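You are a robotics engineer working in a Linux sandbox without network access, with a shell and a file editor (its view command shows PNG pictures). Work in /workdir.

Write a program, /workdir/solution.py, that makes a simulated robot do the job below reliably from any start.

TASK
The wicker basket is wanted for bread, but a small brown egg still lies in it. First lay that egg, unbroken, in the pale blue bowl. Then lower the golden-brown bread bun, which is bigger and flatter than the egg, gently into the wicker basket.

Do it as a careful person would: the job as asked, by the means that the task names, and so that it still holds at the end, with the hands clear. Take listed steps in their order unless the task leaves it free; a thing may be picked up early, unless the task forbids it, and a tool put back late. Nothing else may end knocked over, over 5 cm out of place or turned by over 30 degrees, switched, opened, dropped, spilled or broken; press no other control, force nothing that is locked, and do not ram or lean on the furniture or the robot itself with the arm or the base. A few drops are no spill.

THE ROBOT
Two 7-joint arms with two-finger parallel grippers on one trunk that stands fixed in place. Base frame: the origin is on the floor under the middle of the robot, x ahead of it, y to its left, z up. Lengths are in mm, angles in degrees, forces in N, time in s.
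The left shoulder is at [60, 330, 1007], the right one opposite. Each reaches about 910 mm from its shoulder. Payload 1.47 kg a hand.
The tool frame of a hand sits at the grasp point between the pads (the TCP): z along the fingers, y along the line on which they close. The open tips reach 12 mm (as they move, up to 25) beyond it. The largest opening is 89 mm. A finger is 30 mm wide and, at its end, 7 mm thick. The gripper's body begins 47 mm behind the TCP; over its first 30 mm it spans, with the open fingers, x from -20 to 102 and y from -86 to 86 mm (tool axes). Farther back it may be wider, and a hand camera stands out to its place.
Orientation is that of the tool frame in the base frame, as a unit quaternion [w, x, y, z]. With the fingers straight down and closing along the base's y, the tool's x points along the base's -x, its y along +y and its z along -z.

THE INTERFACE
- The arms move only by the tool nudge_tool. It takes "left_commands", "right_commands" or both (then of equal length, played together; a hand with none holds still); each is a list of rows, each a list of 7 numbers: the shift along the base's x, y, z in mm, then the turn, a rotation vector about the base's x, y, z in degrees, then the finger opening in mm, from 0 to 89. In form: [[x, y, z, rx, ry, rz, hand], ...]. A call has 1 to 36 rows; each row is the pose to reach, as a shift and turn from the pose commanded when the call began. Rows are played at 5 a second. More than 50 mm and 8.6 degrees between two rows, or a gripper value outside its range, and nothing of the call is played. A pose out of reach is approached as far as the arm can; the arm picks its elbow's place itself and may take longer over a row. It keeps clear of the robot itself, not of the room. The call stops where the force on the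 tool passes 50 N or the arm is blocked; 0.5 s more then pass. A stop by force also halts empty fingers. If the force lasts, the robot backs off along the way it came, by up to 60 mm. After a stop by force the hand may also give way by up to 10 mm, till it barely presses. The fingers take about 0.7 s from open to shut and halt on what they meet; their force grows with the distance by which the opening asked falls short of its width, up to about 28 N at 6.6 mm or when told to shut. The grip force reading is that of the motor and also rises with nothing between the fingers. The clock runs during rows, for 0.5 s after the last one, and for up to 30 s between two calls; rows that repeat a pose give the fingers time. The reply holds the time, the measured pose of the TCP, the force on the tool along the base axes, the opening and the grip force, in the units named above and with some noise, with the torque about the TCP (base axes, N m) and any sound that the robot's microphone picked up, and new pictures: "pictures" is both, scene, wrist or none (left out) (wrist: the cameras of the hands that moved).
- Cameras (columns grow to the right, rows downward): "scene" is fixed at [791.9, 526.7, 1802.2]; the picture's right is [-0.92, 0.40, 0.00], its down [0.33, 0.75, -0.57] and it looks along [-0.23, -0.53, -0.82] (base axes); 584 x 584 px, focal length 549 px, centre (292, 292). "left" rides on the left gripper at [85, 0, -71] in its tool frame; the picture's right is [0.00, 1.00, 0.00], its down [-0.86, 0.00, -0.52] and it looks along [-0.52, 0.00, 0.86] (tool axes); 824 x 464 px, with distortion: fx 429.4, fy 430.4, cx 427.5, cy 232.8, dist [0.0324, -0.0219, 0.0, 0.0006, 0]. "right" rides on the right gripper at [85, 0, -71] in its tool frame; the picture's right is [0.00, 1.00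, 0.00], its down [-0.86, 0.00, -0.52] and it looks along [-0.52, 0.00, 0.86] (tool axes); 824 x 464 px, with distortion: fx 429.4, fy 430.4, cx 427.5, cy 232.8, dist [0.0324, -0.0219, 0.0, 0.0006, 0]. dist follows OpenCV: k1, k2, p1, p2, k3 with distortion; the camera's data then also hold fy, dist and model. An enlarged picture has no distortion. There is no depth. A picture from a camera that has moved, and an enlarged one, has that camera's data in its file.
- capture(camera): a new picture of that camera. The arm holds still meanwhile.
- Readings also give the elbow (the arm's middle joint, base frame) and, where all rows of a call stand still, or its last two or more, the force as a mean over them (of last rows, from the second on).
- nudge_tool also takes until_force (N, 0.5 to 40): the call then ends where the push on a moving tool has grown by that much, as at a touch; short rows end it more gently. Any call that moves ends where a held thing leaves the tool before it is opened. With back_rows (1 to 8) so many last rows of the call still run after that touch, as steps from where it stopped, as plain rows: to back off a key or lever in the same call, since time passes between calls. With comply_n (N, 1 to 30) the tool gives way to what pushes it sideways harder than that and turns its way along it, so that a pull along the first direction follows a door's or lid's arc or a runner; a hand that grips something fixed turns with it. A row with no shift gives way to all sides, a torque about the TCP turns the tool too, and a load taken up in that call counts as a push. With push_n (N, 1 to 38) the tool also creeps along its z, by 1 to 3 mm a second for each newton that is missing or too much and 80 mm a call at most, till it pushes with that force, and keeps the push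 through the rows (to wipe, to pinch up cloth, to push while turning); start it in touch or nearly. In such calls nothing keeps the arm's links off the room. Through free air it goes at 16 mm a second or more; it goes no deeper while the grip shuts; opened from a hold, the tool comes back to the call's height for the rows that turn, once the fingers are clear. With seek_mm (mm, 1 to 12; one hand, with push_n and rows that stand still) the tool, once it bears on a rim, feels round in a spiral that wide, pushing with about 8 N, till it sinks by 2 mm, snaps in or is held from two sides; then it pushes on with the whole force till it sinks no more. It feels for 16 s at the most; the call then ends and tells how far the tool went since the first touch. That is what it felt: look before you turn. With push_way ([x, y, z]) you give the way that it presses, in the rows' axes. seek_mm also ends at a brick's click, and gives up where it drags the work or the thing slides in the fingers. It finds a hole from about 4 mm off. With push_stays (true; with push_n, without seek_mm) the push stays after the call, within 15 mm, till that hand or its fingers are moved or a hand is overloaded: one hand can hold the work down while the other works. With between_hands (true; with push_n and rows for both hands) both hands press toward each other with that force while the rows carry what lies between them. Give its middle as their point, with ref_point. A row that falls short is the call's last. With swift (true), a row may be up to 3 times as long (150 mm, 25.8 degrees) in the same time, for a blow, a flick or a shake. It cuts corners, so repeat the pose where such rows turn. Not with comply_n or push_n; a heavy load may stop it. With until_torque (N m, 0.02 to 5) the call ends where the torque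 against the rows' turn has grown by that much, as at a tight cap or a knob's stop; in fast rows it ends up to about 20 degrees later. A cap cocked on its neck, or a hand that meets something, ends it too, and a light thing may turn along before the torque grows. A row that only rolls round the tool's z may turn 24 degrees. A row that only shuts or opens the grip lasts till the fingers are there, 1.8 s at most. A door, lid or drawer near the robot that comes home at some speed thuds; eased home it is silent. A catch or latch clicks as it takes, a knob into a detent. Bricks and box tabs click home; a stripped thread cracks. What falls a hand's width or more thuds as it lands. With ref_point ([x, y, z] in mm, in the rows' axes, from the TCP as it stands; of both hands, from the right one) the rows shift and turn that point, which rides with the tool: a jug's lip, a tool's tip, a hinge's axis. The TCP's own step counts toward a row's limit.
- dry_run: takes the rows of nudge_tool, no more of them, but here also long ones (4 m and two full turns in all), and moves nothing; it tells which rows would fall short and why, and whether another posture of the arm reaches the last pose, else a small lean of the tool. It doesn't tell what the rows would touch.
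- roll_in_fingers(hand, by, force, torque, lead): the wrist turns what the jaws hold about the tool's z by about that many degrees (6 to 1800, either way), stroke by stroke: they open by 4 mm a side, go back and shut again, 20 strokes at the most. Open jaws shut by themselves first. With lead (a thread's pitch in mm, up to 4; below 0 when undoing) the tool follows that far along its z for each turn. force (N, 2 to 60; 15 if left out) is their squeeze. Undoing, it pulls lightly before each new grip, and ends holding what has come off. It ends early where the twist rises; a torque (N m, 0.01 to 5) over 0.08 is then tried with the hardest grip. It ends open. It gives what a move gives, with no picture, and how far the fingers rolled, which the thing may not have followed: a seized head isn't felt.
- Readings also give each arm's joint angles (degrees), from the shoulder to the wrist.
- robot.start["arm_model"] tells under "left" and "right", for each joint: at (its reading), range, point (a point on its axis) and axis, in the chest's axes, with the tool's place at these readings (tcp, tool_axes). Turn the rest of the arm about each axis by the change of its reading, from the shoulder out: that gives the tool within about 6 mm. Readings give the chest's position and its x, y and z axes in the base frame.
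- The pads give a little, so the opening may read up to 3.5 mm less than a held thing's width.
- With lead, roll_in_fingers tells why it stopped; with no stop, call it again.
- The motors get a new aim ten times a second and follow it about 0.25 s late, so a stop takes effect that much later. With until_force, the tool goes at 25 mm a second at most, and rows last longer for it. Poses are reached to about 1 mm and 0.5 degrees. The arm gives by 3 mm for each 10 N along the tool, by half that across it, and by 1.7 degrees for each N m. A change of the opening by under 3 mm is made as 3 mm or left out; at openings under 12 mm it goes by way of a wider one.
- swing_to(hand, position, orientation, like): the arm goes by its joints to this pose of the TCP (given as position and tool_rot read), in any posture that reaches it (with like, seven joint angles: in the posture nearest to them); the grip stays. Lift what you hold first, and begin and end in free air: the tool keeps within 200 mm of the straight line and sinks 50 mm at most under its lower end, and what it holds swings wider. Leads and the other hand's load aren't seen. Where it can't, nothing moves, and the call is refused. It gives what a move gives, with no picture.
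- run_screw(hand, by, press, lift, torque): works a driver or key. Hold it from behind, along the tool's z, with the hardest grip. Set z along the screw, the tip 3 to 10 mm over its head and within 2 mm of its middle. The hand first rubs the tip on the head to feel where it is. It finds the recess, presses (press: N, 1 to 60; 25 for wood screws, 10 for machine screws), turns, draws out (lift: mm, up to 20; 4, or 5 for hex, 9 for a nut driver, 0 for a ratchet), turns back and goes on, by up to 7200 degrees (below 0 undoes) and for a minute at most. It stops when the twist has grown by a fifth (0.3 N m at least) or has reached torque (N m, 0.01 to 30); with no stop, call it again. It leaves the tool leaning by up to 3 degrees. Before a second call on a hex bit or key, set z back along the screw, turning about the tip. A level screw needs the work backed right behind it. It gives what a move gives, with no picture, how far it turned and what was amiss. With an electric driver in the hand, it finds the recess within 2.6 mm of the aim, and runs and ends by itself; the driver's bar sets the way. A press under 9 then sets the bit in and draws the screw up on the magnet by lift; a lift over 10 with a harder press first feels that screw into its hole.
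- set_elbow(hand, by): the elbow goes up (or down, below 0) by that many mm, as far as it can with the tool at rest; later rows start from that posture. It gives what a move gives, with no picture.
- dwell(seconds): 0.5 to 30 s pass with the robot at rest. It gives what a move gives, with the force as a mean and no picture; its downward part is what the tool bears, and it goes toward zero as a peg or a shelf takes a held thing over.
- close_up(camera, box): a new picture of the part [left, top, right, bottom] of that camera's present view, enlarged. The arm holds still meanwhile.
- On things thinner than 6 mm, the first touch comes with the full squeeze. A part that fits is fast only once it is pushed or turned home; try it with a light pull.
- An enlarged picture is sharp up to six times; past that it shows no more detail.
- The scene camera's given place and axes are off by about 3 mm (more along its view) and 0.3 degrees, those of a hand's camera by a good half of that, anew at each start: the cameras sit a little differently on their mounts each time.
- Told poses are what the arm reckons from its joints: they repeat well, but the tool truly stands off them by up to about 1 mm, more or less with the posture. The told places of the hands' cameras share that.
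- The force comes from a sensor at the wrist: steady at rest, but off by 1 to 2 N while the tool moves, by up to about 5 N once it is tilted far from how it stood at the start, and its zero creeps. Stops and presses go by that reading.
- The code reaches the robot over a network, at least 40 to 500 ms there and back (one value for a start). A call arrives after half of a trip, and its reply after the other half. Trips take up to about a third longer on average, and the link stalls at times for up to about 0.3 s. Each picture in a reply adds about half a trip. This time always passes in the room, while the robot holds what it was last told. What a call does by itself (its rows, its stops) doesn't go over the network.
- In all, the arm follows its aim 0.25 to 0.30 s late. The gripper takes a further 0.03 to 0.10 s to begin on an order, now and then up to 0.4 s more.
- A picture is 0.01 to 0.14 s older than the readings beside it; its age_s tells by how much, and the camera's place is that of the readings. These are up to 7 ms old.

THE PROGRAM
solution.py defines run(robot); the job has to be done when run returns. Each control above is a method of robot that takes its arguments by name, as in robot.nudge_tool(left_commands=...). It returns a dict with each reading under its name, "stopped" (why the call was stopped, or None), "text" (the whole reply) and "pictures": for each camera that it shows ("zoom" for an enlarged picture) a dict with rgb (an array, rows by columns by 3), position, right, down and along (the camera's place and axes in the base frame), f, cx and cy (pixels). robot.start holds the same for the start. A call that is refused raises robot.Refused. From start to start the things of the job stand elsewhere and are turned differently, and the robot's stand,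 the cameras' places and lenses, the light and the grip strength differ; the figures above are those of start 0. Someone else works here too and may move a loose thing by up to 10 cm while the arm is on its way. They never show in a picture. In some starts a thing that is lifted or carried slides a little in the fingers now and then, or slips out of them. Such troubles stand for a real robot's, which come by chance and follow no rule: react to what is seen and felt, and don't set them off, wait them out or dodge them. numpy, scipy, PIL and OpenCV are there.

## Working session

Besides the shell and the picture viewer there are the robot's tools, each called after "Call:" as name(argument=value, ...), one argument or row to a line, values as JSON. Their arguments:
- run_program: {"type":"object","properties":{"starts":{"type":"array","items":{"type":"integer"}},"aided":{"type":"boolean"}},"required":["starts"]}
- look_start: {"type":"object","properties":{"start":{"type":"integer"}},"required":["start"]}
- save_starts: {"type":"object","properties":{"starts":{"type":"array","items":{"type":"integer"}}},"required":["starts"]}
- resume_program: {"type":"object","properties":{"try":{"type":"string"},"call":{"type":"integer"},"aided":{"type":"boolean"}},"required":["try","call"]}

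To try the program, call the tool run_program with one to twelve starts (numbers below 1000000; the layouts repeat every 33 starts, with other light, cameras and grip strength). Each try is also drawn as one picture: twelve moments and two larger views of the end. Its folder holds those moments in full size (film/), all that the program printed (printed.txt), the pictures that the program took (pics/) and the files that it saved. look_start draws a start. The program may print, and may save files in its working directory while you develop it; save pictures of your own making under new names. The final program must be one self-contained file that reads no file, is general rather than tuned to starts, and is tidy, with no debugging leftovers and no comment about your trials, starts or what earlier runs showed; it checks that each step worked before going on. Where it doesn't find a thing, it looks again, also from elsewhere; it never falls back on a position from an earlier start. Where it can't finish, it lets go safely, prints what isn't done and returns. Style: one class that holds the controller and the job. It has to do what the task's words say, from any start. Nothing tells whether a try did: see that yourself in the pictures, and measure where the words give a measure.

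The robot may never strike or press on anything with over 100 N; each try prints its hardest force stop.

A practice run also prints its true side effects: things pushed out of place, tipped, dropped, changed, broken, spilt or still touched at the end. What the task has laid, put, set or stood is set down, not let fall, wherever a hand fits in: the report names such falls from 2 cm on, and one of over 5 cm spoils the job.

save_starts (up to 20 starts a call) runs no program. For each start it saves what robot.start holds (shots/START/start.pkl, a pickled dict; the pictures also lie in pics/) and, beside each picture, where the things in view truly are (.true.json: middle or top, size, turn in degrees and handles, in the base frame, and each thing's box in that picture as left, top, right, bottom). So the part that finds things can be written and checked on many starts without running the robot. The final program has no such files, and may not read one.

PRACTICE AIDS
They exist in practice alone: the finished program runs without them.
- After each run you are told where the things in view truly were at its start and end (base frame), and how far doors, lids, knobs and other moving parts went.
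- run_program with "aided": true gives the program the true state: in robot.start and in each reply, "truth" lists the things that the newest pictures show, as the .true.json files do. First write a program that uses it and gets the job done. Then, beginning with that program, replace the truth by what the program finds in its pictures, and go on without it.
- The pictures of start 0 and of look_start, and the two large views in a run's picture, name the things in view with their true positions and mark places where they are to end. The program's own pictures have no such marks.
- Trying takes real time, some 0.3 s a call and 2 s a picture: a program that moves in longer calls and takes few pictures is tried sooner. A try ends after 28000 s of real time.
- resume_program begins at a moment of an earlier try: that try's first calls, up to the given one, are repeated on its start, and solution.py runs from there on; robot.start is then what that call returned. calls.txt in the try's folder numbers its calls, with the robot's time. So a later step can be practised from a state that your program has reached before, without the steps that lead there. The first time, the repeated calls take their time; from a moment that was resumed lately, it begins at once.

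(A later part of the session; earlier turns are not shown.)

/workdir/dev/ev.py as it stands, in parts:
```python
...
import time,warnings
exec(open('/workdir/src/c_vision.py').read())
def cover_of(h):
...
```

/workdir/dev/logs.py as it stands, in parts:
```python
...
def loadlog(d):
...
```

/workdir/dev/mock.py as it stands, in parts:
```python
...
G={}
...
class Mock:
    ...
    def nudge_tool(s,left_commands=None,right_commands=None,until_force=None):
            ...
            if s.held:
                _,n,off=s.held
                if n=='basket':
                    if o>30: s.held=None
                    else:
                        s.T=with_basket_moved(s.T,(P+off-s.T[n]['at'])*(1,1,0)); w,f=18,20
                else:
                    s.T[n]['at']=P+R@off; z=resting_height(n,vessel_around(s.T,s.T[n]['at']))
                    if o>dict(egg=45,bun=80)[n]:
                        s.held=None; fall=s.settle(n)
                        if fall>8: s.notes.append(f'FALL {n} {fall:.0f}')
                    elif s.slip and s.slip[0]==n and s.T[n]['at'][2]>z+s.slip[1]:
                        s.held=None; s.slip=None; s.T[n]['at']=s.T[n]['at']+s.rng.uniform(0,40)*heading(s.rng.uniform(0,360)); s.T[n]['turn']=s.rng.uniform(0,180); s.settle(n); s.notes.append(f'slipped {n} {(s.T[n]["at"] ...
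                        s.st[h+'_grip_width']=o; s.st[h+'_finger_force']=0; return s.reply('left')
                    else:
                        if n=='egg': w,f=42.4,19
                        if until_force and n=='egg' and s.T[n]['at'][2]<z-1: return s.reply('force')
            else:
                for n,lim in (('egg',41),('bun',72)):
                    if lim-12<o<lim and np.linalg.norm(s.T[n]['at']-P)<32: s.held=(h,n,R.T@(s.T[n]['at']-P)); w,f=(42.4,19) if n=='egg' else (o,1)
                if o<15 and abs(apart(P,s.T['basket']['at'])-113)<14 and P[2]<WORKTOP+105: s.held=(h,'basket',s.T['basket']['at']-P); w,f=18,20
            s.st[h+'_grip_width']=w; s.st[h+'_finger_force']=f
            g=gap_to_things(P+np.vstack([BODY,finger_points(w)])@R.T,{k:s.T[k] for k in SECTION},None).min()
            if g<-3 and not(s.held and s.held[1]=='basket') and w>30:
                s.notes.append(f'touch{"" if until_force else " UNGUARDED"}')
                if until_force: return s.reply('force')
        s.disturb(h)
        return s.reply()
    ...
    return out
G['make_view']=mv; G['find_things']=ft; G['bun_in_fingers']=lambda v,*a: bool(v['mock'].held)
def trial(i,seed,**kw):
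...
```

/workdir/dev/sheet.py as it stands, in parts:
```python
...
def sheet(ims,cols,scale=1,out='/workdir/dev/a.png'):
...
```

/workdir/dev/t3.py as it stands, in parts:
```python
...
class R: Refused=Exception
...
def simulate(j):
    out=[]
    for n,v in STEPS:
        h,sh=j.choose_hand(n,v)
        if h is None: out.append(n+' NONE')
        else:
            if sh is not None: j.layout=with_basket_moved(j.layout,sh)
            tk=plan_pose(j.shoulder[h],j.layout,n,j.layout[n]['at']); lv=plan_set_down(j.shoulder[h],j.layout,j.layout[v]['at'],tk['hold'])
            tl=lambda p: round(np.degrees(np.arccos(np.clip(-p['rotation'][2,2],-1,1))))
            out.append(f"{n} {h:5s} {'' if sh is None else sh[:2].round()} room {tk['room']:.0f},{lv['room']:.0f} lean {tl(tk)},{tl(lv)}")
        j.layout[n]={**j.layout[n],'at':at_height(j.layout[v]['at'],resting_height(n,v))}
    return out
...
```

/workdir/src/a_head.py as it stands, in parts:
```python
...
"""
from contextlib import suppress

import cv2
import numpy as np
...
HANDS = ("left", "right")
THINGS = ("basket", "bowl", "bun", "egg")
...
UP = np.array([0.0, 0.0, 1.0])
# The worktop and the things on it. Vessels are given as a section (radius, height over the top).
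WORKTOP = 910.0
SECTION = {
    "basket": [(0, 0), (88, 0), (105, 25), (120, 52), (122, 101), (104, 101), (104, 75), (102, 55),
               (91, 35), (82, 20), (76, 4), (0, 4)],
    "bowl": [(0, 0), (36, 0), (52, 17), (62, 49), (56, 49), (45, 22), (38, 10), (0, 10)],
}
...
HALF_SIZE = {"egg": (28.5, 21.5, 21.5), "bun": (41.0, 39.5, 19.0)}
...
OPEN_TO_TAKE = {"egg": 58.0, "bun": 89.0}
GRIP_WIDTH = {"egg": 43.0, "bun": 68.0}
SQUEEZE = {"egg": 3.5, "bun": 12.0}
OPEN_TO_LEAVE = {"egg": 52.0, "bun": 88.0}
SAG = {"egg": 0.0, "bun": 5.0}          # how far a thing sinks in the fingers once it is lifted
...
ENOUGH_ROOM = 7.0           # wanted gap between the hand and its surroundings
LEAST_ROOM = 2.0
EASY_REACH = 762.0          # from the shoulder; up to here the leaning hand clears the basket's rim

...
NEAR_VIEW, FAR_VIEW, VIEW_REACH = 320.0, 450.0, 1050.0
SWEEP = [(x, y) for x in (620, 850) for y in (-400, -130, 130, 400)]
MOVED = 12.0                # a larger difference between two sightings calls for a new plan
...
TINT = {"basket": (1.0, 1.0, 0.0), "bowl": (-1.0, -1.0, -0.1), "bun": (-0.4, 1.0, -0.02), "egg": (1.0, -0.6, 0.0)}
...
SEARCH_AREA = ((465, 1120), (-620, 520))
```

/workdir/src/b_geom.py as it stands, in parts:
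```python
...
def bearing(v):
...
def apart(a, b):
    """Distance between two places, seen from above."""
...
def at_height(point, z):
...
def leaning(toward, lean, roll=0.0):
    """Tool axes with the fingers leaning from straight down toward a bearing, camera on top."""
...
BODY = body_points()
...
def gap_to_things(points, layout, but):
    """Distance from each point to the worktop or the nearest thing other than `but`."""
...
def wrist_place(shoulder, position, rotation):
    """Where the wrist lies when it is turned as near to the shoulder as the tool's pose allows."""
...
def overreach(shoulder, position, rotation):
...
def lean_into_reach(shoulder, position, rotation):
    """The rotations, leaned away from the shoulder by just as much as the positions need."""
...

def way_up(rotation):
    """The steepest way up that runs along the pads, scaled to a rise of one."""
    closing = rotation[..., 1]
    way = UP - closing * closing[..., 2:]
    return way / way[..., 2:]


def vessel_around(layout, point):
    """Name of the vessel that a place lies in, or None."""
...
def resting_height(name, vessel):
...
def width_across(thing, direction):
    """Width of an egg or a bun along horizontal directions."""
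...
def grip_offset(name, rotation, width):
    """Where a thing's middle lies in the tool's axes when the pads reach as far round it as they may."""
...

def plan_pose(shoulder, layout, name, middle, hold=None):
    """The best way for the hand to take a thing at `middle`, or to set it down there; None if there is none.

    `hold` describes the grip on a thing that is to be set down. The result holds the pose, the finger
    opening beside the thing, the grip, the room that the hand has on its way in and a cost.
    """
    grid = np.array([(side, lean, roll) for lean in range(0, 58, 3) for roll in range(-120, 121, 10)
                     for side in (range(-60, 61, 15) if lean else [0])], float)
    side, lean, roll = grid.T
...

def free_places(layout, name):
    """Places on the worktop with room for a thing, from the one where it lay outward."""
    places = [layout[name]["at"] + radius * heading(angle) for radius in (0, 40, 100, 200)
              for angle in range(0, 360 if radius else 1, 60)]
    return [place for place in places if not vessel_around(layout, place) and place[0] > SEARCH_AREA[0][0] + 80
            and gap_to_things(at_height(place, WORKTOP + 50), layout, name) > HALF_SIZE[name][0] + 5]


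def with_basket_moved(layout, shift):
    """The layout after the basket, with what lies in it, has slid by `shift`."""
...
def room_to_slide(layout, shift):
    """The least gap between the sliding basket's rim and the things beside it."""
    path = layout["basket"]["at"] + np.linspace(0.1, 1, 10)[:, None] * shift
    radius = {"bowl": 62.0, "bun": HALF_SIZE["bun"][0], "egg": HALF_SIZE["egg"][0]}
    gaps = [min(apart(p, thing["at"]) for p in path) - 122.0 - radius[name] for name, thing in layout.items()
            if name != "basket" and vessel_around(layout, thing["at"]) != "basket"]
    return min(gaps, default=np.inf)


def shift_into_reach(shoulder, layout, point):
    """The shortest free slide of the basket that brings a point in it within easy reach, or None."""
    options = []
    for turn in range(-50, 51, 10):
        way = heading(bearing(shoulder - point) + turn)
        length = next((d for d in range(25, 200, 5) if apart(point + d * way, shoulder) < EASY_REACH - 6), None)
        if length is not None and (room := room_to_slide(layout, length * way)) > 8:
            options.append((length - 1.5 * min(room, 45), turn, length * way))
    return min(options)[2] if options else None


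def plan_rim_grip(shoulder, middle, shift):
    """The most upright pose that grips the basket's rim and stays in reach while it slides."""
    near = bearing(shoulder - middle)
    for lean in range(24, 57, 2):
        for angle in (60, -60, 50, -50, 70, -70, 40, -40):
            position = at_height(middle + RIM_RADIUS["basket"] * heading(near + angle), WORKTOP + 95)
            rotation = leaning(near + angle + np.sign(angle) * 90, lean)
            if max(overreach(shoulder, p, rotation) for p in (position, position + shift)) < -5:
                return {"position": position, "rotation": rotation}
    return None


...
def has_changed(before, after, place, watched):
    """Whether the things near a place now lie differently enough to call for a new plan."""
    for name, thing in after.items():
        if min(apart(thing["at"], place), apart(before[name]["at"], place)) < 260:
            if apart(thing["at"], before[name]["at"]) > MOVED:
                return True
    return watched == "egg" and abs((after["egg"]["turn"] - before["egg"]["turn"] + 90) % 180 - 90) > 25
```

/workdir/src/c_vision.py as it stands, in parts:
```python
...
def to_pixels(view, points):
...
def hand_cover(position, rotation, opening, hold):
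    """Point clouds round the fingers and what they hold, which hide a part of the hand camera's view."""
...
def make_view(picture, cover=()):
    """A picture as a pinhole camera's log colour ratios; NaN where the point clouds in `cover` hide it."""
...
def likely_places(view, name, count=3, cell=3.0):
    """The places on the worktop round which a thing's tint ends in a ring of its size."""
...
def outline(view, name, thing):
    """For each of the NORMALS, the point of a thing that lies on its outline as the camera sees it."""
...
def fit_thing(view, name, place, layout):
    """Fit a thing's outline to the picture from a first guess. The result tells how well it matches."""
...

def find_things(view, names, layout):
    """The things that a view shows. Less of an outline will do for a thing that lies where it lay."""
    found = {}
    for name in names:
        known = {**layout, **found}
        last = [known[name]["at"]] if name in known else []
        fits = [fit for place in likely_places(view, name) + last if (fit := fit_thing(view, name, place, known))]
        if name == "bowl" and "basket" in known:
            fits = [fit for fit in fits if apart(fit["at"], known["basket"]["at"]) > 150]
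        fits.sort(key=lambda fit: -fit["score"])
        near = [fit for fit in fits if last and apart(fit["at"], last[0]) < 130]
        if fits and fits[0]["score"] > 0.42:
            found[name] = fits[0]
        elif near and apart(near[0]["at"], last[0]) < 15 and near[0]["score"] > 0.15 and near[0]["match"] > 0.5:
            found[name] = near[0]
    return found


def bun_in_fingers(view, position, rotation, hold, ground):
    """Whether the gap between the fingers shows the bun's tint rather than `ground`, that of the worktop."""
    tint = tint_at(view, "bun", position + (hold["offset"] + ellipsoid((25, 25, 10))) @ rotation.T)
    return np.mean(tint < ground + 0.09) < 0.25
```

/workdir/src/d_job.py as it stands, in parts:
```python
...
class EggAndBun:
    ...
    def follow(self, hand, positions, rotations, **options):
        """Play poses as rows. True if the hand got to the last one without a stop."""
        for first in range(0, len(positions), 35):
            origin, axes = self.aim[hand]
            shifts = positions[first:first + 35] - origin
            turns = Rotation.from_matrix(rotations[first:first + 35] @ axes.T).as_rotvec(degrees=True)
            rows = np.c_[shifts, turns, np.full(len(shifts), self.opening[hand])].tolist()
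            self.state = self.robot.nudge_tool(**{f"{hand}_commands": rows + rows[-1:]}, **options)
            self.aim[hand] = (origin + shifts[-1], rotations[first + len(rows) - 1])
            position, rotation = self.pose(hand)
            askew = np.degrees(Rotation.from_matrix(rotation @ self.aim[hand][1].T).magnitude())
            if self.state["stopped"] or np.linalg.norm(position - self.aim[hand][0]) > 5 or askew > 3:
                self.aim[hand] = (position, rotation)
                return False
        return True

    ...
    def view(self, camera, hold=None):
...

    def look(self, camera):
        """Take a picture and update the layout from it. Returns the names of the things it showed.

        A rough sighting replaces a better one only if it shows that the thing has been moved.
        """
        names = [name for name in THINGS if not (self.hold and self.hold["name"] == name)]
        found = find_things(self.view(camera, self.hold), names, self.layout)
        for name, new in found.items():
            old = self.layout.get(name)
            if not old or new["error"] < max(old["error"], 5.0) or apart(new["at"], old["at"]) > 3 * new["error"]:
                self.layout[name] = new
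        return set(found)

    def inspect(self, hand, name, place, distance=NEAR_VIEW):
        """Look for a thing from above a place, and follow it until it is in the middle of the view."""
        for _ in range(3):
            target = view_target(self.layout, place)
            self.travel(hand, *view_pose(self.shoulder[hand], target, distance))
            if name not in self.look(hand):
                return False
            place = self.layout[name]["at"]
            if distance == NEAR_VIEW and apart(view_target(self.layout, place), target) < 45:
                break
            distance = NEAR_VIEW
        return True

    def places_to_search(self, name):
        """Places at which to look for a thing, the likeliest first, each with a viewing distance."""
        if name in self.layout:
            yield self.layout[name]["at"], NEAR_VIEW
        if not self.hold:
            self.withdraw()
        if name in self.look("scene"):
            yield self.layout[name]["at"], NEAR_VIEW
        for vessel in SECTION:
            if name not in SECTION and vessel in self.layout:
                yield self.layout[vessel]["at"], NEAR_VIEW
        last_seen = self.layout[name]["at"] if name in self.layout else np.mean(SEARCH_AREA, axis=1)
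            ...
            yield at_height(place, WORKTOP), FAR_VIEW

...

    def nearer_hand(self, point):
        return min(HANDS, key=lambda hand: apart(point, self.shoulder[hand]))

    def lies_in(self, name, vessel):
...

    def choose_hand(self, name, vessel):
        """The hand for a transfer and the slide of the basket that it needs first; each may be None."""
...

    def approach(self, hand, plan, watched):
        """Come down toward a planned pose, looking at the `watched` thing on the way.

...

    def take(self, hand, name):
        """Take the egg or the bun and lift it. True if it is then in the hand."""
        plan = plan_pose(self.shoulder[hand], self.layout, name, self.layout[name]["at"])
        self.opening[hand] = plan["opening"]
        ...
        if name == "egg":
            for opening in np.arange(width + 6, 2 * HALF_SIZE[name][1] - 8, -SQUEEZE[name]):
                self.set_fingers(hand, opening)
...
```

View /workdir/dev/a.png

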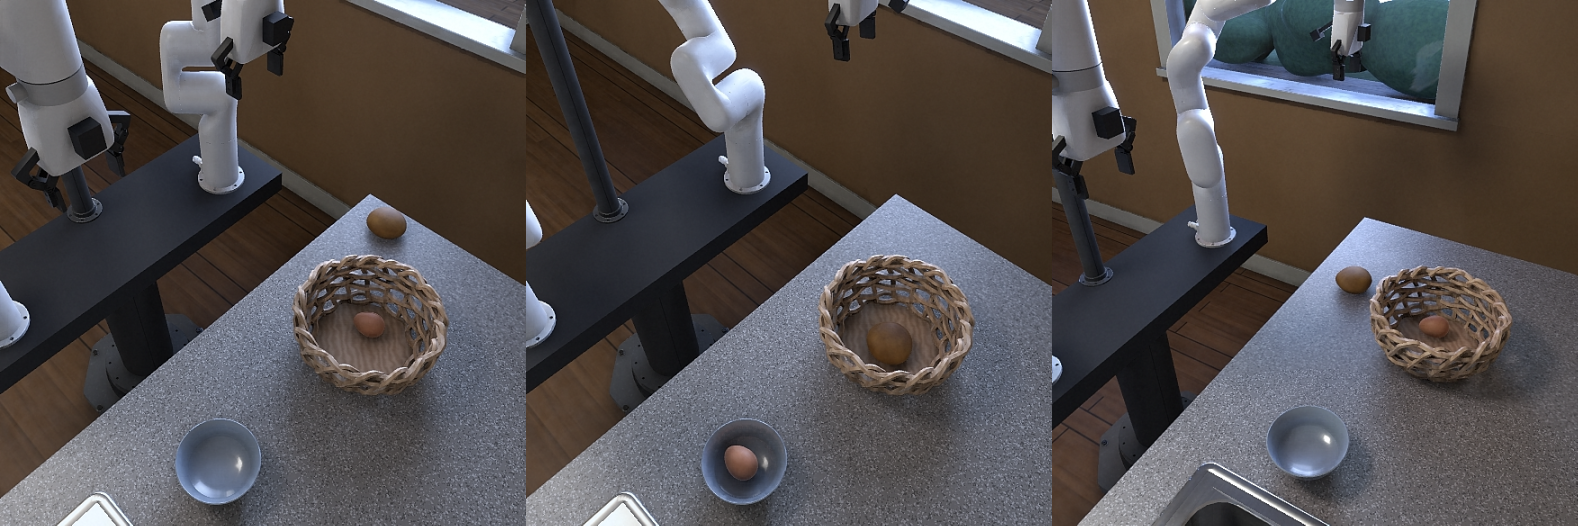

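```bash
cd /workdir/dev; cat > v.py <<'E'
from ev import *
def show(specs):
    ims=[]
    for sp in specs:
        i,n=sp.split(':')
        r,s,k=i.split('.'); e=loadlog(f'/workdir/runs/{r}_start{s}')[int(k)]
        h=e['hand']; v=make_view(e['picture'],hand_cover(*h) if h else ()); L=e['layout']
        t=v['cues']@np.float32(TINT[n]); im=e['picture']['rgb'].copy()
        if e['picture'].get('dist') is not None: im=cv2.undistort(im,np.r_[np.c_[np.diag(v['focal']),v['centre']],[[0,0,1]]],np.array(e['picture']['dist'],float))
        im[~np.isfinite(t)]//=2
        for c,p in zip([(0,255,0),(255,255,0),(0,255,255),(255,0,255)],likely_places(v,n)+([L[n]['at']] if n in L else [])):
            f=fit_thing(v,n,p,L); print(i,n,p[:2],f and {k:np.round(x,2).tolist() for k,x in f.items()})
            if f:
                for q in to_pixels(v,outline(v,n,f)):
                    if np.isfinite(q[0]): cv2.circle(im,tuple(int(x) for x in q),1 if h is None else 2,c,-1)
        ims+= [im,cv2.applyColorMap((np.nan_to_num(t+.2).clip(0,.7)*364).astype('u1'),cv2.COLORMAP_TURBO)[...,::-1]]
    sheet(ims,2 if len(ims)<5 else 4,.85 if len(ims)<5 else .48)
show(sys.argv[1:])
E
python v.py 015.139.20:egg 015.136.0:bun
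```

```text
015.139.20 egg [522. 199.] {'at': [518.03, 209.39, 931.5], 'half': [27.44, 22.96], 'turn': 73.93, 'match': 0.74, 'score': 0.21, 'error': 5.39, 'ground': 0.05000000074505806}
015.139.20 egg [513. 118.] {'at': [511.86, 114.75, 931.5], 'half': [34.19, 21.29], 'turn': 39.84, 'match': 0.81, 'score': 0.47, 'error': 2.83, 'ground': 0.03999999910593033}
015.139.20 egg [738.  46.] None
015.139.20 egg [ 755.94813777 -307.166145  ] None
015.136.0 bun [576. 328.] {'at': [567.48, 343.1, 929.0], 'half': [40.96, 38.23], 'turn': -39.27, 'match': 0.61, 'score': 0.37, 'error': 6.92, 'ground': -0.11999999731779099}
015.136.0 bun [579. 157.] {'at': [580.67, 169.53, 929.0], 'half': [44.28, 31.54], 'turn': 76.75, 'match': 0.36, 'score': 0.13, 'error': 6.34, 'ground': -0.03999999910593033}
015.136.0 bun [651. 232.] {'at': [640.38, 233.12, 929.0], 'half': [46.43, 34.97], 'turn': 11.99, 'match': 0.29, 'score': 0.09, 'error': 6.6, 'ground': -0.03999999910593033}
```

View /workdir/dev/a.png

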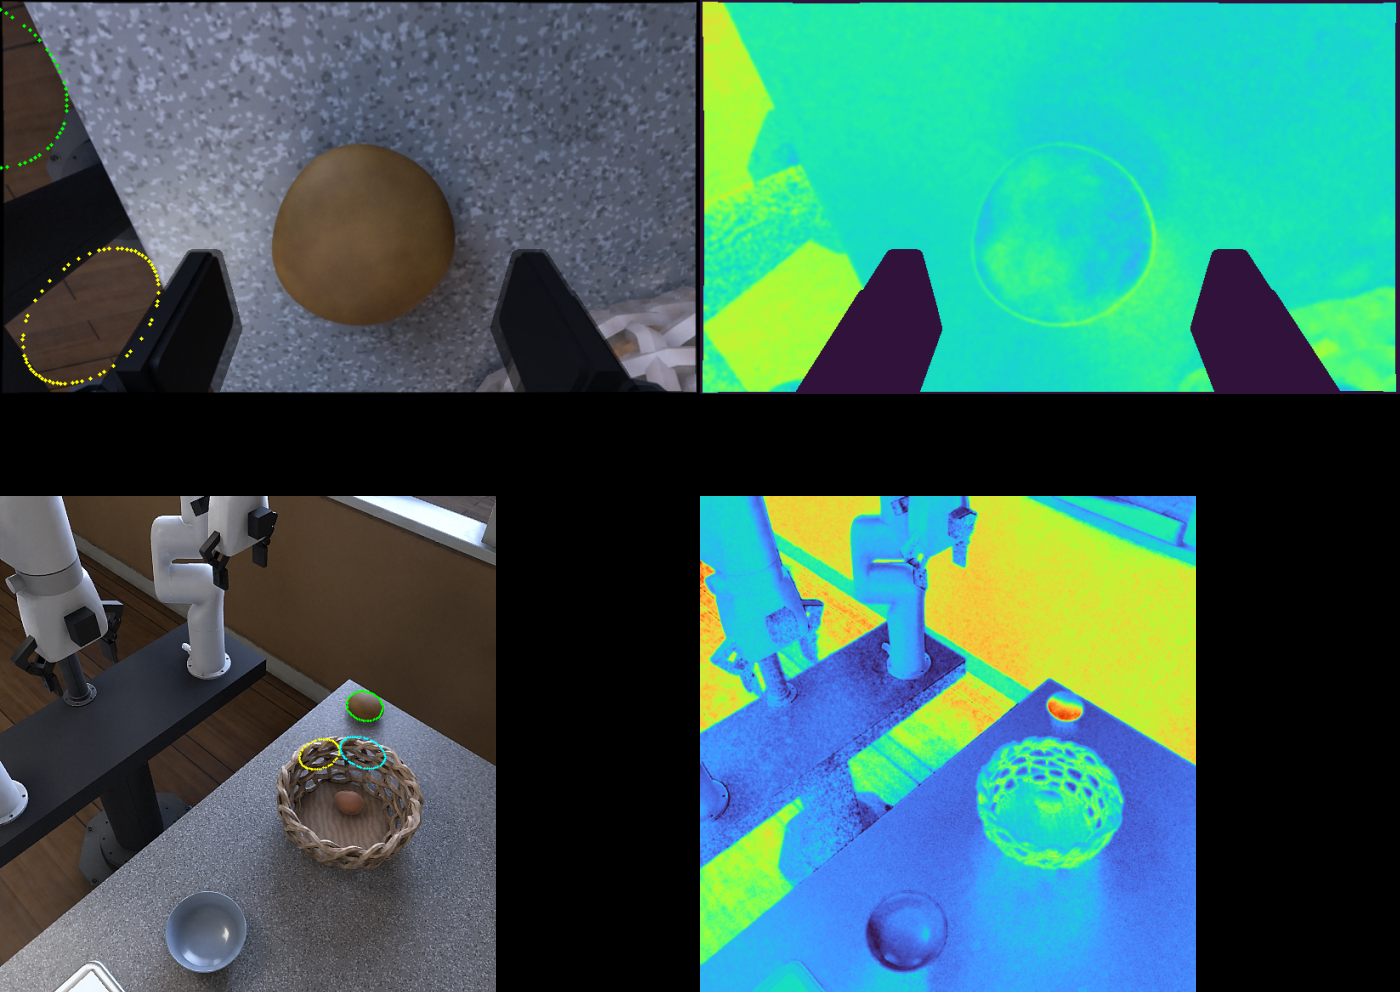

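```bash
cd /workdir; cp solution.py dev/sol_015.py; python - <<'E'
p='/workdir/src/c_vision.py'; s=open(p).read()
a=s.index('def find_things'); b=s.index('def bun_in_fingers')
s=s[:a]+'''def find_things(view, names, layout):
    """The things that a view shows. The farther from where a thing lay, the more of its outline must show."""
    found = {}
    for name in names:
        known = {**layout, **found}
        last = [known[name]["at"]] if name in known else []
        fits = [fit for place in likely_places(view, name) + last if (fit := fit_thing(view, name, place, known))]
        if name == "bowl" and "basket" in known:
            fits = [fit for fit in fits if apart(fit["at"], known["basket"]["at"]) > 150]
        fits = [fit for fit in fits if not last or apart(fit["at"], last[0]) < 130 or fit["score"] > 0.6]
        if fits:
            best = max(fits, key=lambda fit: fit["score"])
            stayed = last and apart(best["at"], last[0]) < 15
            if best["score"] > 0.42 or stayed and best["score"] > 0.15 and best["match"] > 0.5:
                found[name] = best
    return found


'''+s[b:]
open(p,'w').write(s)

p='/workdir/src/b_geom.py'; s=open(p).read()
a=s.index('def plan_pose'); b=s.index('def free_places')
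s=s[:a]+'''def room_on_way_in(shoulder, layout, name, positions, rotations, openings):
    """For each pose, the least gap that hand and forearm keep from everything but `name` while coming down."""
    points = np.vstack([BODY, *map(finger_points, openings)])
    tips = points[:, 2] > -14
    room = np.full(len(positions), np.inf)
    for rise in (0, 12, 26, 42, 60, 80):
        there = positions + rise * way_up(rotations)
        turned = lean_into_reach(shoulder, there, rotations)
        gap = gap_to_things(there[:, None] + points @ turned.transpose(0, 2, 1), layout, name)
        gap[:, tips] += 9.0 if rise < 20 else 4.0
        wrist = wrist_place(shoulder, there, turned)[:, None]
        forearm = wrist + np.linspace(0, 0.25, 4)[:, None] * (shoulder + 250 * UP - wrist)
        room = np.minimum(room, np.minimum(gap.min(1), gap_to_things(forearm, layout, name).min(1) - 65))
    return room


def ways_to_point(shoulder, name, middle):
    """Tool axes with which to handle a thing at a place, and a cost that favours the upright and plain ones."""
    side, lean, roll = np.array([(side, lean, roll) for lean in range(0, 64, 3) for roll in range(-120, 121, 10)
                                 for side in (range(-165, 181, 15) if lean else [0]) if abs(side) <= 60 or lean <= 24]).T
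    rotations = leaning(bearing(middle - shoulder) + side, lean, roll - side)
    slant = np.degrees(np.arcsin(np.abs(rotations[:, 2, 1])))
    cost = 0.08 * lean + 0.12 * slant + 0.012 * np.abs(roll) + 0.05 * np.maximum(np.abs(side) - 60, 0)
    return rotations, np.where(slant < MOST_SLANT[name], cost, np.inf)


def best_pose(shoulder, layout, name, middle, rotations, offsets, cost, openings):
    """The cheapest pose in reach that leaves room on the way in, or None.

    With each of the `rotations`, the thing's middle lies at `offsets` in the tool's axes. The first
    of the `openings` is the one at which the fingers are free of the thing.
    """
    positions = middle - (rotations @ offsets[..., None])[..., 0]
    usable = np.flatnonzero(np.isfinite(cost) & (overreach(shoulder, positions, rotations) < 0))
    usable = usable[np.argsort(cost[usable])]
    for first in range(0, min(len(usable), 1400), 350):
        pick = usable[first:first + 350]
        room = room_on_way_in(shoulder, layout, name, positions[pick], rotations[pick], openings)
        total = cost[pick] - np.minimum(room, 13) - 0.15 * np.minimum(room, 25) + 3 * np.maximum(ENOUGH_ROOM - room, 0)
        if room.max() >= LEAST_ROOM:
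            best = np.argmin(np.where(room < LEAST_ROOM, np.inf, total))
            return {"position": positions[pick[best]], "rotation": rotations[pick[best]], "opening": openings[0],
                    "room": room[best], "cost": total[best]}
    return None


def plan_take(shoulder, layout, name):
    """How to take a thing and how it will then be held: the egg by its waist, if there is room for that."""
    thing = layout[name]
    rotations, cost = ways_to_point(shoulder, name, thing["at"])
    excess = width_across(thing, rotations[:, :, 1]) - 2 * min(thing["half"])
    cost = cost + excess * (1.5 if name == "egg" else 0.2)
    for extra in (0, 6, 12) if name == "egg" else (0,):
        width = GRIP_WIDTH[name] + extra
        allowed = (name == "bun") | (excess < extra + 3) | (extra == 12)
        plan = best_pose(shoulder, layout, name, thing["at"], rotations, grip_offset(name, rotations, width),
                         np.where(allowed, cost, np.inf), (OPEN_TO_TAKE[name] + extra, width))
        if plan:
            hold = {"name": name, "width": width, "offset": grip_offset(name, plan["rotation"], width),
                    "up": plan["rotation"][2], "vessel": vessel_around(layout, thing["at"])}
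            return {**plan, "hold": hold}
    return None


def plan_set_down(shoulder, layout, place, hold):
    """How to set a held thing down at a place, about as level as it lay."""
    name = hold["name"]
    middle = at_height(place, resting_height(name, vessel_around(layout, place)))
    rotations, cost = ways_to_point(shoulder, name, middle)
    tipped = np.degrees(np.arccos(np.clip(rotations[:, 2] @ hold["up"], -1, 1)))
    openings = (hold["width"] + OPEN_TO_LEAVE[name], hold["width"])
    return best_pose(shoulder, layout, name, middle, rotations, hold["offset"] + (0, 0, SAG[name]),
                     np.where(tipped < 45, cost + 0.08 * tipped, np.inf), openings)


'''+s[b:]
s=s.replace('''    return min(gaps, default=np.inf)
''','''    return min(gaps + [path[-1, 0] - FRONT_EDGE - 100.0])
''').replace("between the sliding basket's rim and the things beside it.","between the sliding basket and the things beside it or the worktop's edge.")
s=s.replace('''def shift_into_reach(shoulder, layout, point):
    """The shortest free slide of the basket that brings a point in it within easy reach, or None."""''','''def shift_into_reach(shoulder, layout, point, reach):
    """The shortest free slide of the basket that brings a point in it within `reach` of a shoulder, or None."""''')
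s=s.replace("range(25, 200, 5) if apart(point + d * way, shoulder) < EASY_REACH - 6)","range(25, 240, 5) if apart(point + d * way, shoulder) < reach)")
s=s.replace("for lean in range(24, 57, 2):\n        for angle in (60, -60, 50, -50, 70, -70, 40, -40):","for lean in range(24, 67, 2):\n        for angle in (60, -60, 50, -50, 70, -70, 40, -40):")
s=s.replace("place[0] > SEARCH_AREA[0][0] + 80","place[0] > FRONT_EDGE + 50")
s=s.replace('''            if apart(thing["at"], before[name]["at"]) > MOVED:''','''            if apart(thing["at"], before[name]["at"]) > MOVED:''')
open(p,'w').write(s)

p='/workdir/src/a_head.py'; s=open(p).read()
s=s.replace('WORKTOP = 910.0\n','WORKTOP, FRONT_EDGE = 910.0, 500.0\n')
s=s.replace('OPEN_TO_LEAVE = {"egg": 52.0, "bun": 88.0}','OPEN_TO_LEAVE = {"egg": 9.0, "bun": 20.0}\nMOST_SLANT = {"egg": 13.0, "bun": 6.0}')
s=s.replace('EASY_REACH = 762.0 ','EASY_REACH = 756.0 ')
open(p,'w').write(s)

p='/workdir/src/d_job.py'; s=open(p).read()
a=s.index('    def choose_hand'); b=s.index('    def approach')
s=s[:a]+'''    def transfer_cost(self, hand, name, vessel, layout):
        take = plan_take(self.shoulder[hand], layout, name)
        leave = take and plan_set_down(self.shoulder[hand], layout, layout[vessel]["at"], take["hold"])
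        return take["cost"] + leave["cost"] if leave else np.inf

    def choose_hand(self, name, vessel):
        """The hand for a transfer and the slide of the basket that it needs first; each may be None."""
        options = [(self.transfer_cost(hand, name, vessel, self.layout), hand, None) for hand in HANDS]
        point = self.layout[name if self.lies_in(name, "basket") else vessel]["at"]
        for reach in EASY_REACH - np.array([0, 50, 100]) if vessel_around(self.layout, point) == "basket" else ():
            for hand, shoulder in self.shoulder.items():
                shift = shift_into_reach(shoulder, self.layout, point, reach) if apart(point, shoulder) > reach + 10 else None
                if shift is not None and plan_rim_grip(shoulder, self.layout["basket"]["at"], shift):
                    cost = self.transfer_cost(hand, name, vessel, with_basket_moved(self.layout, shift))
                    options.append((cost + 12 + 0.02 * np.linalg.norm(shift), hand, shift))
            if any(np.isfinite(option[0]) for option in options):
                break
        cost, hand, shift = min(options, key=lambda option: option[0])
        return (hand, shift) if np.isfinite(cost) else (None, None)

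'''+s[b:]
s=s.replace('''plan_pose(self.shoulder[hand], self.layout, name, self.layout[name]["at"])''','plan_take(self.shoulder[hand], self.layout, name)')
s=s.replace('''np.arange(width + 6, 2 * HALF_SIZE[name][1] - 8, -SQUEEZE[name])''','''np.arange(width + 6, GRIP_WIDTH[name] - 8, -SQUEEZE[name])''')
# rows that turn too far are divided
s=s.replace('''        for first in range(0, len(positions), 35):
''','''        positions, rotations = with_small_turns(self.aim[hand], positions, rotations)
        for first in range(0, len(positions), 35):
''',1)
a=s.index('    def look('); b=s.index('    def inspect')
s=s[:a]+'''    def look(self, camera):
        return self.read(self.view(camera, self.hold))

    def read(self, view):
        """Update the layout from a view. Returns the names of the things that it shows.

        A rough sighting replaces a better one only if it shows that the thing has been moved.
        """
        names = [name for name in THINGS if not (self.hold and self.hold["name"] == name)]
        found = find_things(view, names, self.layout)
        for name, new in found.items():
            old = self.layout.get(name)
            if not old or new["error"] < max(old["error"], 5.0) or apart(new["at"], old["at"]) > 3 * new["error"]:
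                self.layout[name] = new
        return set(found)

'''+s[b:]
a=s.index('        if name in self.look("scene"):'); b=s.index('    def nearer_hand')
s=s[:a]+'''        scene = self.view("scene")
        hints = [self.layout[name]["at"]] if name in self.read(scene) else []
        hints += [at_height(place, WORKTOP) for place in likely_places(scene, name, 2)]
        vessels = [self.layout[vessel]["at"] for vessel in SECTION if name not in SECTION and vessel in self.layout]
        for place in hints[:1] + vessels + hints[1:]:
            yield place, NEAR_VIEW
        side = 1 if name not in self.layout or self.layout[name]["at"][1] > 0 else -1
        for x, y in SWEEP:
            yield np.array([x, side * y, WORKTOP]), FAR_VIEW

    def locate(self, name, hand=None):
        """Find a thing and see it from above, with the given hand's camera if that gets there."""
        for place, distance in chain(self.places_to_search(name), self.places_to_search(name)):
            reaches = hand is not None and apart(place, self.shoulder[hand]) < VIEW_REACH
            if not reaches and self.hold:
                continue
            if self.inspect(hand if reaches else self.nearer_hand(place), name, place, distance):
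                return
        raise RuntimeError(f"can't find the {name}")

'''+s[b:]
open(p,'w').write(s)
p='/workdir/src/a_head.py'; s=open(p).read()
s=s.replace('from contextlib import suppress\n','from contextlib import suppress\nfrom itertools import chain\n')
s=s.replace('SWEEP = [(x, y) for x in (620, 850) for y in (-400, -130, 130, 400)]','SWEEP = [(620, 120), (620, 360), (850, 360), (850, 120), (850, -120), (850, -360), (620, -360), (620, -120)]')
open(p,'w').write(s)
p='/workdir/src/b_geom.py'; s=open(p).read()
s=s.replace('''def way_up(''','''def with_small_turns(start, positions, rotations):
    """A path from the pose `start`, with poses put in wherever it turns by more than a row may."""
    positions, rotations = np.vstack([start[0], positions]), Rotation.from_matrix([start[1], *rotations])
    turns = np.degrees((rotations[1:] * rotations[:-1].inv()).magnitude())
    times = np.concatenate([np.linspace(i, i + 1, int(turn / 8) + 2)[1:] for i, turn in enumerate(turns)])
    keys = np.arange(len(positions))
    return np.stack([np.interp(times, keys, axis) for axis in positions.T], -1), Slerp(keys, rotations)(times).as_matrix()


def way_up(''',1)
open(p,'w').write(s)
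p='/workdir/dev/t3.py'; s=open(p).read()
s=s.replace("plan_pose(j.shoulder[h],j.layout,n,j.layout[n]['at'])","plan_take(j.shoulder[h],j.layout,n)"); open(p,'w').write(s)
p='/workdir/dev/mock.py'; s=open(p).read()
s=s.replace("G['make_view']=mv;","G['make_view']=mv; G['likely_places']=lambda v,n,c: [v['mock'].T[n]['at']];")
s=s.replace("if o>dict(egg=45,bun=80)[n]:","if o>dict(egg=s.ew+2,bun=80)[n]:").replace("if n=='egg': w,f=42.4,19\n","if n=='egg': w,f=s.ew-.6,19\n")
s=s.replace("for n,lim in (('egg',41),('bun',72)):","s.ew=float(width_across(s.T['egg'],R[:,1]))\n                for n,lim in (('egg',s.ew-2),('bun',72)):").replace("w,f=(42.4,19) if","w,f=(s.ew-.6,19) if")
open(p,'w').write(s)
E
cd dev; time python t3.py; export OMP_NUM_THREADS=1; (for m in basket egg ; do python mock.py $m 0 50; done > /tmp/m1.txt 2>&1 &  for m in slip bun blind; do python mock.py $m 0 50; done > /tmp/m2.txt 2>&1; wait); cat /tmp/m1.txt /tmp/m2.txt | sed 's/np.int64//g; s/np.str_//g' | cut -c1-200
```

```text
0 ['egg right  room 13,16 lean 12,0', 'bun left   room 13,16 lean 9,9']
1 ['egg right  room 10,16 lean 12,0', 'bun left   room 13,16 lean 0,9']
2 ['egg right  room 9,16 lean 12,0', 'bun left   room 13,8 lean 15,24']
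3 ['egg right  room 9,16 lean 12,0', 'bun right  room 13,16 lean 18,9']
4 ['egg right  room 5,15 lean 18,0', 'bun left   room 13,16 lean 0,9']
5 ['egg right  room 10,16 lean 12,0', 'bun left   room 13,16 lean 6,9']
6 ['egg right  room 9,16 lean 15,0', 'bun left   room 13,12 lean 18,21']
7 ['egg right [-89. -65.] room 9,16 lean 15,3', 'bun right  room 13,14 lean 9,15']
8 ['egg right  room 13,16 lean 12,0', 'bun left   room 13,16 lean 0,9']
9 ['egg right  room 12,16 lean 12,0', 'bun left   room 13,16 lean 0,9']
10 ['egg right  room 11,16 lean 12,6', 'bun left   room 13,13 lean 36,21']
11 ['egg right  room 12,16 lean 12,0', 'bun left   room 13,16 lean 0,9']
12 ['egg right  room 9,12 lean 12,30', 'bun left   room 13,7 lean 3,24']
13 ['egg right  room 11,16 lean 12,0', 'bun right  room 13,17 lean 36,9']
14 ['egg right  room 10,16 lean 12,0', 'bun right  room 13,16 lean 57,15']
15 ['egg right  room 12,16 lean 12,0', 'bun right  room 13,17 lean 33,9']
16 ['egg right  room 10,16 lean 12,6', 'bun left   room 13,15 lean 0,12']
17 ['egg right [-78. -18.] room 9,16 lean 15,3', 'bun right  room 13,15 lean 24,15']
18 ['egg left   room 7,15 lean 12,21', 'bun left   room 13,16 lean 0,9']
19 ['egg right [-45.  -0.] room 9,17 lean 15,9', 'bun left  [-57.  48.] room 13,14 lean 12,15']
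20 ['egg right [-30.  -0.] room 9,16 lean 15,0', 'bun left  [-57.  48.] room 13,15 lean 45,15']
21 ['egg right  room 12,16 lean 12,0', 'bun right  room 13,16 lean 0,9']
22 ['egg right  room 10,16 lean 12,0', 'bun left   room 13,14 lean 18,15']
23 ['egg right  room 10,16 lean 12,0', 'bun right  room 13,16 lean 6,9']
24 ['egg right  room 10,15 lean 12,9', 'bun left   room 13,16 lean 0,9']
25 ['egg right [-38. -13.] room 8,16 lean 15,0', 'bun left   room 13,14 lean 0,15']
26 ['egg right  room 13,16 lean 12,0', 'bun left   room 13,16 lean 6,9']
27 ['egg right  room 11,15 lean 12,15', 'bun left   room 13,12 lean 24,21']
28 ['egg right [-96. -28.] room 8,16 lean 15,18', 'bun left   room 13,14 lean 27,18']
29 ['egg right  room 9,16 lean 15,0', 'bun left   room 13,11 lean 0,21']
30 ['egg right  room 6,15 lean 18,0', 'bun left   room 13,14 lean 27,18']
31 ['egg right  room 14,16 lean 9,0', 'bun left   room 13,16 lean 0,9']
32 ['egg right  room 9,16 lean 12,0', 'bun right  room 13,17 lean 48,9']
1 1 {'move': ('basket', (180))} False calls 55 basket off 0 ['moved basket to [734. -61.]'] Stopping: can't get the egg into the bowl. Not done: the egg was not seen to lie in the bowl. Not done: the 
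18 18 {'move': ('basket', (400))} False calls 46 basket off 0 ['moved basket to [778.  64.]', 'touch', 'touch UNGUARDED'] Done: the egg lies in the bowl. Done: the bun lies in the basket. 
basket fails 2 of 50
0 0 {'move': ('egg', (400))} False Traceback (most recent call last):
  File "/workdir/dev/mock.py", line 107, in trial
    with contextlib.redirect_stdout(o): j.run()
                                        ~~~~~^^
  File "<string>", line 952, in run
  File "<string>", line 944, in do_job
  File "<string>", line 921, in transfer
  File "<string>", line 738, in locate
  File "<string>", line 707, in inspect
  File "<string>", line 665, in travel
  File "<string>", line 654, in park
  File "<string>", line 633, in swing
  File "/workdir/dev/mock.py", line 47, in swing_to
    assert not s.held,'swing with load'
           ^^^^^^^^^^
AssertionError: swing with load

2 2 {'move': ('egg', (400))} False Traceback (most recent call last):
  File "/workdir/dev/mock.py", line 107, in trial
    with contextlib.redirect_stdout(o): j.run()
                                        ~~~~~^^
  File "<string>", line 952, in run
  File "<string>", line 944, in do_job
  File "<string>", line 921, in transfer
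  File "<string>", line 738, in locate
  File "<string>", line 707, in inspect
  File "<string>", line 665, in travel
  File "<string>", line 654, in park
  File "<string>", line 633, in swing
  File "/workdir/dev/mock.py", line 47, in swing_to
    assert not s.held,'swing with load'
           ^^^^^^^^^^
AssertionError: swing with load

3 3 {'move': ('egg', (400))} False Traceback (most recent call last):
  File "/workdir/dev/mock.py", line 107, in trial
    with contextlib.redirect_stdout(o): j.run()
                                        ~~~~~^^
  File "<string>", line 952, in run
  File "<string>", line 946, in do_job
  File "<string>", line 661, in withdraw
  File "<string>", line 654, in park
  File "<string>", line 633, in swing
  File "/workdir/dev/mock.py", line 47, in swing_to
    assert not s.held,'swing with load'
           ^^^^^^^^^^
AssertionError: swing with load

4 4 {'move': ('egg', (250))} False Traceback (most recent call last):
  File "/workdir/dev/mock.py", line 107, in trial
    with contextlib.redirect_stdout(o): j.run()
                                        ~~~~~^^
  File "<string>", line 952, in run
  File "<string>", line 944, in do_job
  File "<string>", line 921, in transfer
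  File "<string>", line 738, in locate
  File "<string>", line 707, in inspect
  File "<string>", line 665, in travel
  File "<string>", line 654, in park
  File "<string>", line 633, in swing
  File "/workdir/dev/mock.py", line 47, in swing_to
    assert not s.held,'swing with load'
           ^^^^^^^^^^
AssertionError: swing with load

5 5 {'move': ('egg', (250))} False Traceback (most recent call last):
  File "/workdir/dev/mock.py", line 107, in trial
    with contextlib.redirect_stdout(o): j.run()
                                        ~~~~~^^
  File "<string>", line 952, in run
  File "<string>", line 944, in do_job
  File "<string>", line 921, in transfer
  File "<string>", line 738, in locate
  File "<string>", line 707, in inspect
  File "<string>", line 665, in travel
  File "<string>", line 654, in park
  File "<string>", line 633, in swing
  File "/workdir/dev/mock.py", line 47, in swing_to
    assert not s.held,'swing with load'
           ^^^^^^^^^^
AssertionError: swing with load

7 7 {'move': ('egg', (400))} False calls 52 basket off 185 ['moved egg to [803.  45.]'] Stopping: can't get the egg into the bowl. Not done: the egg was not seen to lie in the bowl. Not done: the bun 
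19 19 {'move': ('egg', (250))} False Traceback (most recent call last):
  File "/workdir/dev/mock.py", line 107, in trial
    with contextlib.redirect_stdout(o): j.run()
                                        ~~~~~^^
  File "<string>", line 952, in run
  File "<string>", line 944, in do_job
  File "<string>", line 921, in transfer
  File "<string>", line 738, in locate
  File "<string>", line 707, in inspect
  File "<string>", line 665, in travel
  File "<string>", line 654, in park
  File "<string>", line 633, in swing
  File "/workdir/dev/mock.py", line 47, in swing_to
    assert not s.held,'swing with load'
           ^^^^^^^^^^
AssertionError: swing with load

21 21 {'move': ('egg', (180))} False Traceback (most recent call last):
  File "/workdir/dev/mock.py", line 107, in trial
    with contextlib.redirect_stdout(o): j.run()
                                        ~~~~~^^
  File "<string>", line 952, in run
  File "<string>", line 944, in do_job
  File "<string>", line 928, in transfer
  File "<string>", line 767, in slide_basket
  File "<string>", line 823, in approach
  File "<string>", line 677, in hover
  File "<string>", line 665, in travel
  File "<string>", line 654, in park
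  File "<string>", line 633, in swing
  File "/workdir/dev/mock.py", line 47, in swing_to
    assert not s.held,'swing with load'
           ^^^^^^^^^^
AssertionError: swing with load

23 23 {'move': ('egg', (130))} False Traceback (most recent call last):
  File "/workdir/dev/mock.py", line 107, in trial
    with contextlib.redirect_stdout(o): j.run()
                                        ~~~~~^^
  File "<string>", line 952, in run
  File "<string>", line 944, in do_job
  File "<string>", line 929, in transfer
  File "<string>", line 840, in take
  File "<string>", line 823, in approach
  File "<string>", line 677, in hover
  File "<string>", line 665, in travel
  File "<string>", line 654, in park
  File "<string>", line 633, in swing
  File "/workdir/dev/mock.py", line 47, in swing_to
    assert not s.held,'swing with load'
           ^^^^^^^^^^
AssertionError: swing with load

27 27 {'move': ('egg', (130))} False calls 61 basket off 0 ['moved egg to [ 655. -132.]', 'touch', 'touch UNGUARDED'] Done: the egg lies in the bowl. Done: the bun lies in the basket. 
28 28 {'move': ('egg', (250))} False calls 169 basket off 140 ['moved egg to [864.  40.]', 'FALL egg 560', 'FALL egg 571', 'FALL egg 572', 'FALL egg 566', 'FALL egg 570'] The egg is not in the hand an
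31 31 {'move': ('egg', (250))} False Traceback (most recent call last):
  File "/workdir/dev/mock.py", line 107, in trial
    with contextlib.redirect_stdout(o): j.run()
                                        ~~~~~^^
  File "<string>", line 952, in run
  File "<string>", line 944, in do_job
  File "<string>", line 921, in transfer
  File "<string>", line 738, in locate
  File "<string>", line 707, in inspect
  File "<string>", line 665, in travel
  File "<string>", line 654, in park
  File "<string>", line 633, in swing
  File "/workdir/dev/mock.py", line 47, in swing_to
    assert not s.held,'swing with load'
           ^^^^^^^^^^
AssertionError: swing with load

32 32 {'move': ('egg', (400))} False Traceback (most recent call last):
  File "/workdir/dev/mock.py", line 107, in trial
    with contextlib.redirect_stdout(o): j.run()
                                        ~~~~~^^
  File "<string>", line 952, in run
  File "<string>", line 944, in do_job
  File "<string>", line 928, in transfer
  File "<string>", line 767, in slide_basket
  File "<string>", line 823, in approach
  File "<string>", line 677, in hover
  File "<string>", line 665, in travel
  File "<string>", line 654, in park
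  File "<string>", line 633, in swing
  File "/workdir/dev/mock.py", line 47, in swing_to
    assert not s.held,'swing with load'
           ^^^^^^^^^^
AssertionError: swing with load

34 1 {'move': ('egg', (130))} False calls 62 basket off 0 ['moved egg to [669. -40.]', 'touch', 'touch UNGUARDED'] Stopping: can't get the egg into the bowl. Not done: the egg was not seen to lie in t
35 2 {'move': ('egg', (130))} False Traceback (most recent call last):
  File "/workdir/dev/mock.py", line 107, in trial
    with contextlib.redirect_stdout(o): j.run()
                                        ~~~~~^^
  File "<string>", line 952, in run
  File "<string>", line 944, in do_job
  File "<string>", line 921, in transfer
  File "<string>", line 738, in locate
  File "<string>", line 707, in inspect
  File "<string>", line 665, in travel
  File "<string>", line 654, in park
  File "<string>", line 633, in swing
  File "/workdir/dev/mock.py", line 47, in swing_to
    assert not s.held,'swing with load'
           ^^^^^^^^^^
AssertionError: swing with load

39 6 {'move': ('egg', (400))} False calls 75 basket off 0 ['moved egg to [810. -12.]', 'touch'] Stopping: can't get the egg into the bowl. Not done: the egg was not seen to lie in the bowl. Not done: 
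45 12 {'move': ('egg', (400))} False calls 187 basket off 0 ['moved egg to [ 748. -161.]', 'FALL egg 545', 'FALL egg 562', 'FALL egg 559', 'FALL egg 556'] The egg is not in the hand any more. The egg 
46 13 {'move': ('egg', (250))} False Traceback (most recent call last):
  File "/workdir/dev/mock.py", line 107, in trial
    with contextlib.redirect_stdout(o): j.run()
                                        ~~~~~^^
  File "<string>", line 952, in run
  File "<string>", line 944, in do_job
  File "<string>", line 929, in transfer
  File "<string>", line 840, in take
  File "<string>", line 823, in approach
  File "<string>", line 677, in hover
  File "<string>", line 665, in travel
  File "<string>", line 654, in park
  File "<string>", line 633, in swing
  File "/workdir/dev/mock.py", line 47, in swing_to
    assert not s.held,'swing with load'
           ^^^^^^^^^^
AssertionError: swing with load

47 14 {'move': ('egg', (130))} False Traceback (most recent call last):
  File "/workdir/dev/mock.py", line 107, in trial
    with contextlib.redirect_stdout(o): j.run()
                                        ~~~~~^^
  File "<string>", line 952, in run
  File "<string>", line 944, in do_job
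  File "<string>", line 928, in transfer
  File "<string>", line 767, in slide_basket
  File "<string>", line 823, in approach
  File "<string>", line 677, in hover
  File "<string>", line 665, in travel
  File "<string>", line 654, in park
  File "<string>", line 633, in swing
  File "/workdir/dev/mock.py", line 47, in swing_to
    assert not s.held,'swing with load'
           ^^^^^^^^^^
AssertionError: swing with load

egg fails 19 of 50
1 1 {'slip': (('egg'), (60))} False calls 86 basket off 0 ['slipped egg [-5. 52.]', 'touch', 'touch UNGUARDED'] The egg is not in the hand any more. Done: the egg lies in the bowl. Done: the bun lies 
21 21 {'slip': (('egg'), (115))} False Traceback (most recent call last):
  File "/workdir/dev/mock.py", line 107, in trial
    with contextlib.redirect_stdout(o): j.run()
                                        ~~~~~^^
  File "<string>", line 952, in run
  File "<string>", line 944, in do_job
  File "<string>", line 928, in transfer
  File "<string>", line 767, in slide_basket
  File "<string>", line 823, in approach
  File "<string>", line 677, in hover
  File "<string>", line 665, in travel
  File "<string>", line 654, in park
  File "<string>", line 633, in swing
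  File "/workdir/dev/mock.py", line 47, in swing_to
    assert not s.held,'swing with load'
           ^^^^^^^^^^
AssertionError: swing with load

24 24 {'slip': (('egg'), (20))} False calls 68 basket off 0 ['slipped egg [-16.  55.]', 'touch', 'touch UNGUARDED'] The egg is not in the hand any more. Done: the egg lies in the bowl. Done: the bun l
30 30 {'slip': (('egg'), (5))} False calls 96 basket off 2 ['slipped egg [-37.  45.]', 'touch', 'touch UNGUARDED'] Done: the egg lies in the bowl. Done: the bun lies in the basket. 
34 1 {'slip': (('egg'), (5))} False Traceback (most recent call last):
  File "/workdir/dev/mock.py", line 107, in trial
    with contextlib.redirect_stdout(o): j.run()
                                        ~~~~~^^
  File "<string>", line 952, in run
  File "<string>", line 944, in do_job
  File "<string>", line 921, in transfer
  File "<string>", line 738, in locate
  File "<string>", line 707, in inspect
  File "<string>", line 665, in travel
  File "<string>", line 654, in park
  File "<string>", line 633, in swing
  File "/workdir/dev/mock.py", line 47, in swing_to
    assert not s.held,'swing with load'
           ^^^^^^^^^^
AssertionError: swing with load

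35 2 {'slip': (('egg'), (20))} False Traceback (most recent call last):
  File "/workdir/dev/mock.py", line 107, in trial
    with contextlib.redirect_stdout(o): j.run()
                                        ~~~~~^^
  File "<string>", line 952, in run
  File "<string>", line 944, in do_job
  File "<string>", line 921, in transfer
  File "<string>", line 738, in locate
  File "<string>", line 707, in inspect
  File "<string>", line 665, in travel
  File "<string>", line 654, in park
  File "<string>", line 633, in swing
  File "/workdir/dev/mock.py", line 47, in swing_to
    assert not s.held,'swing with load'
           ^^^^^^^^^^
AssertionError: swing with load

48 15 {'slip': (('egg'), (20))} False Traceback (most recent call last):
  File "/workdir/dev/mock.py", line 107, in trial
    with contextlib.redirect_stdout(o): j.run()
                                        ~~~~~^^
  File "<string>", line 952, in run
  File "<string>", line 946, in do_job
  File "<string>", line 661, in withdraw
  File "<string>", line 654, in park
  File "<string>", line 633, in swing
  File "/workdir/dev/mock.py", line 47, in swing_to
    assert not s.held,'swing with load'
           ^^^^^^^^^^
AssertionError: swing with load

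slip fails 7 of 50
20 20 {'move': ('bun', (400))} False calls 112 basket off 30 ['moved bun to [975. 224.]'] Stopping: can't get the bun into the basket. Done: the egg lies in the bowl. Not done: the bun was not seen to
bun fails 1 of 50
blind fails 0 of 50
real	0m41.039s
user	0m39.472s
sys	0m1.589s
```

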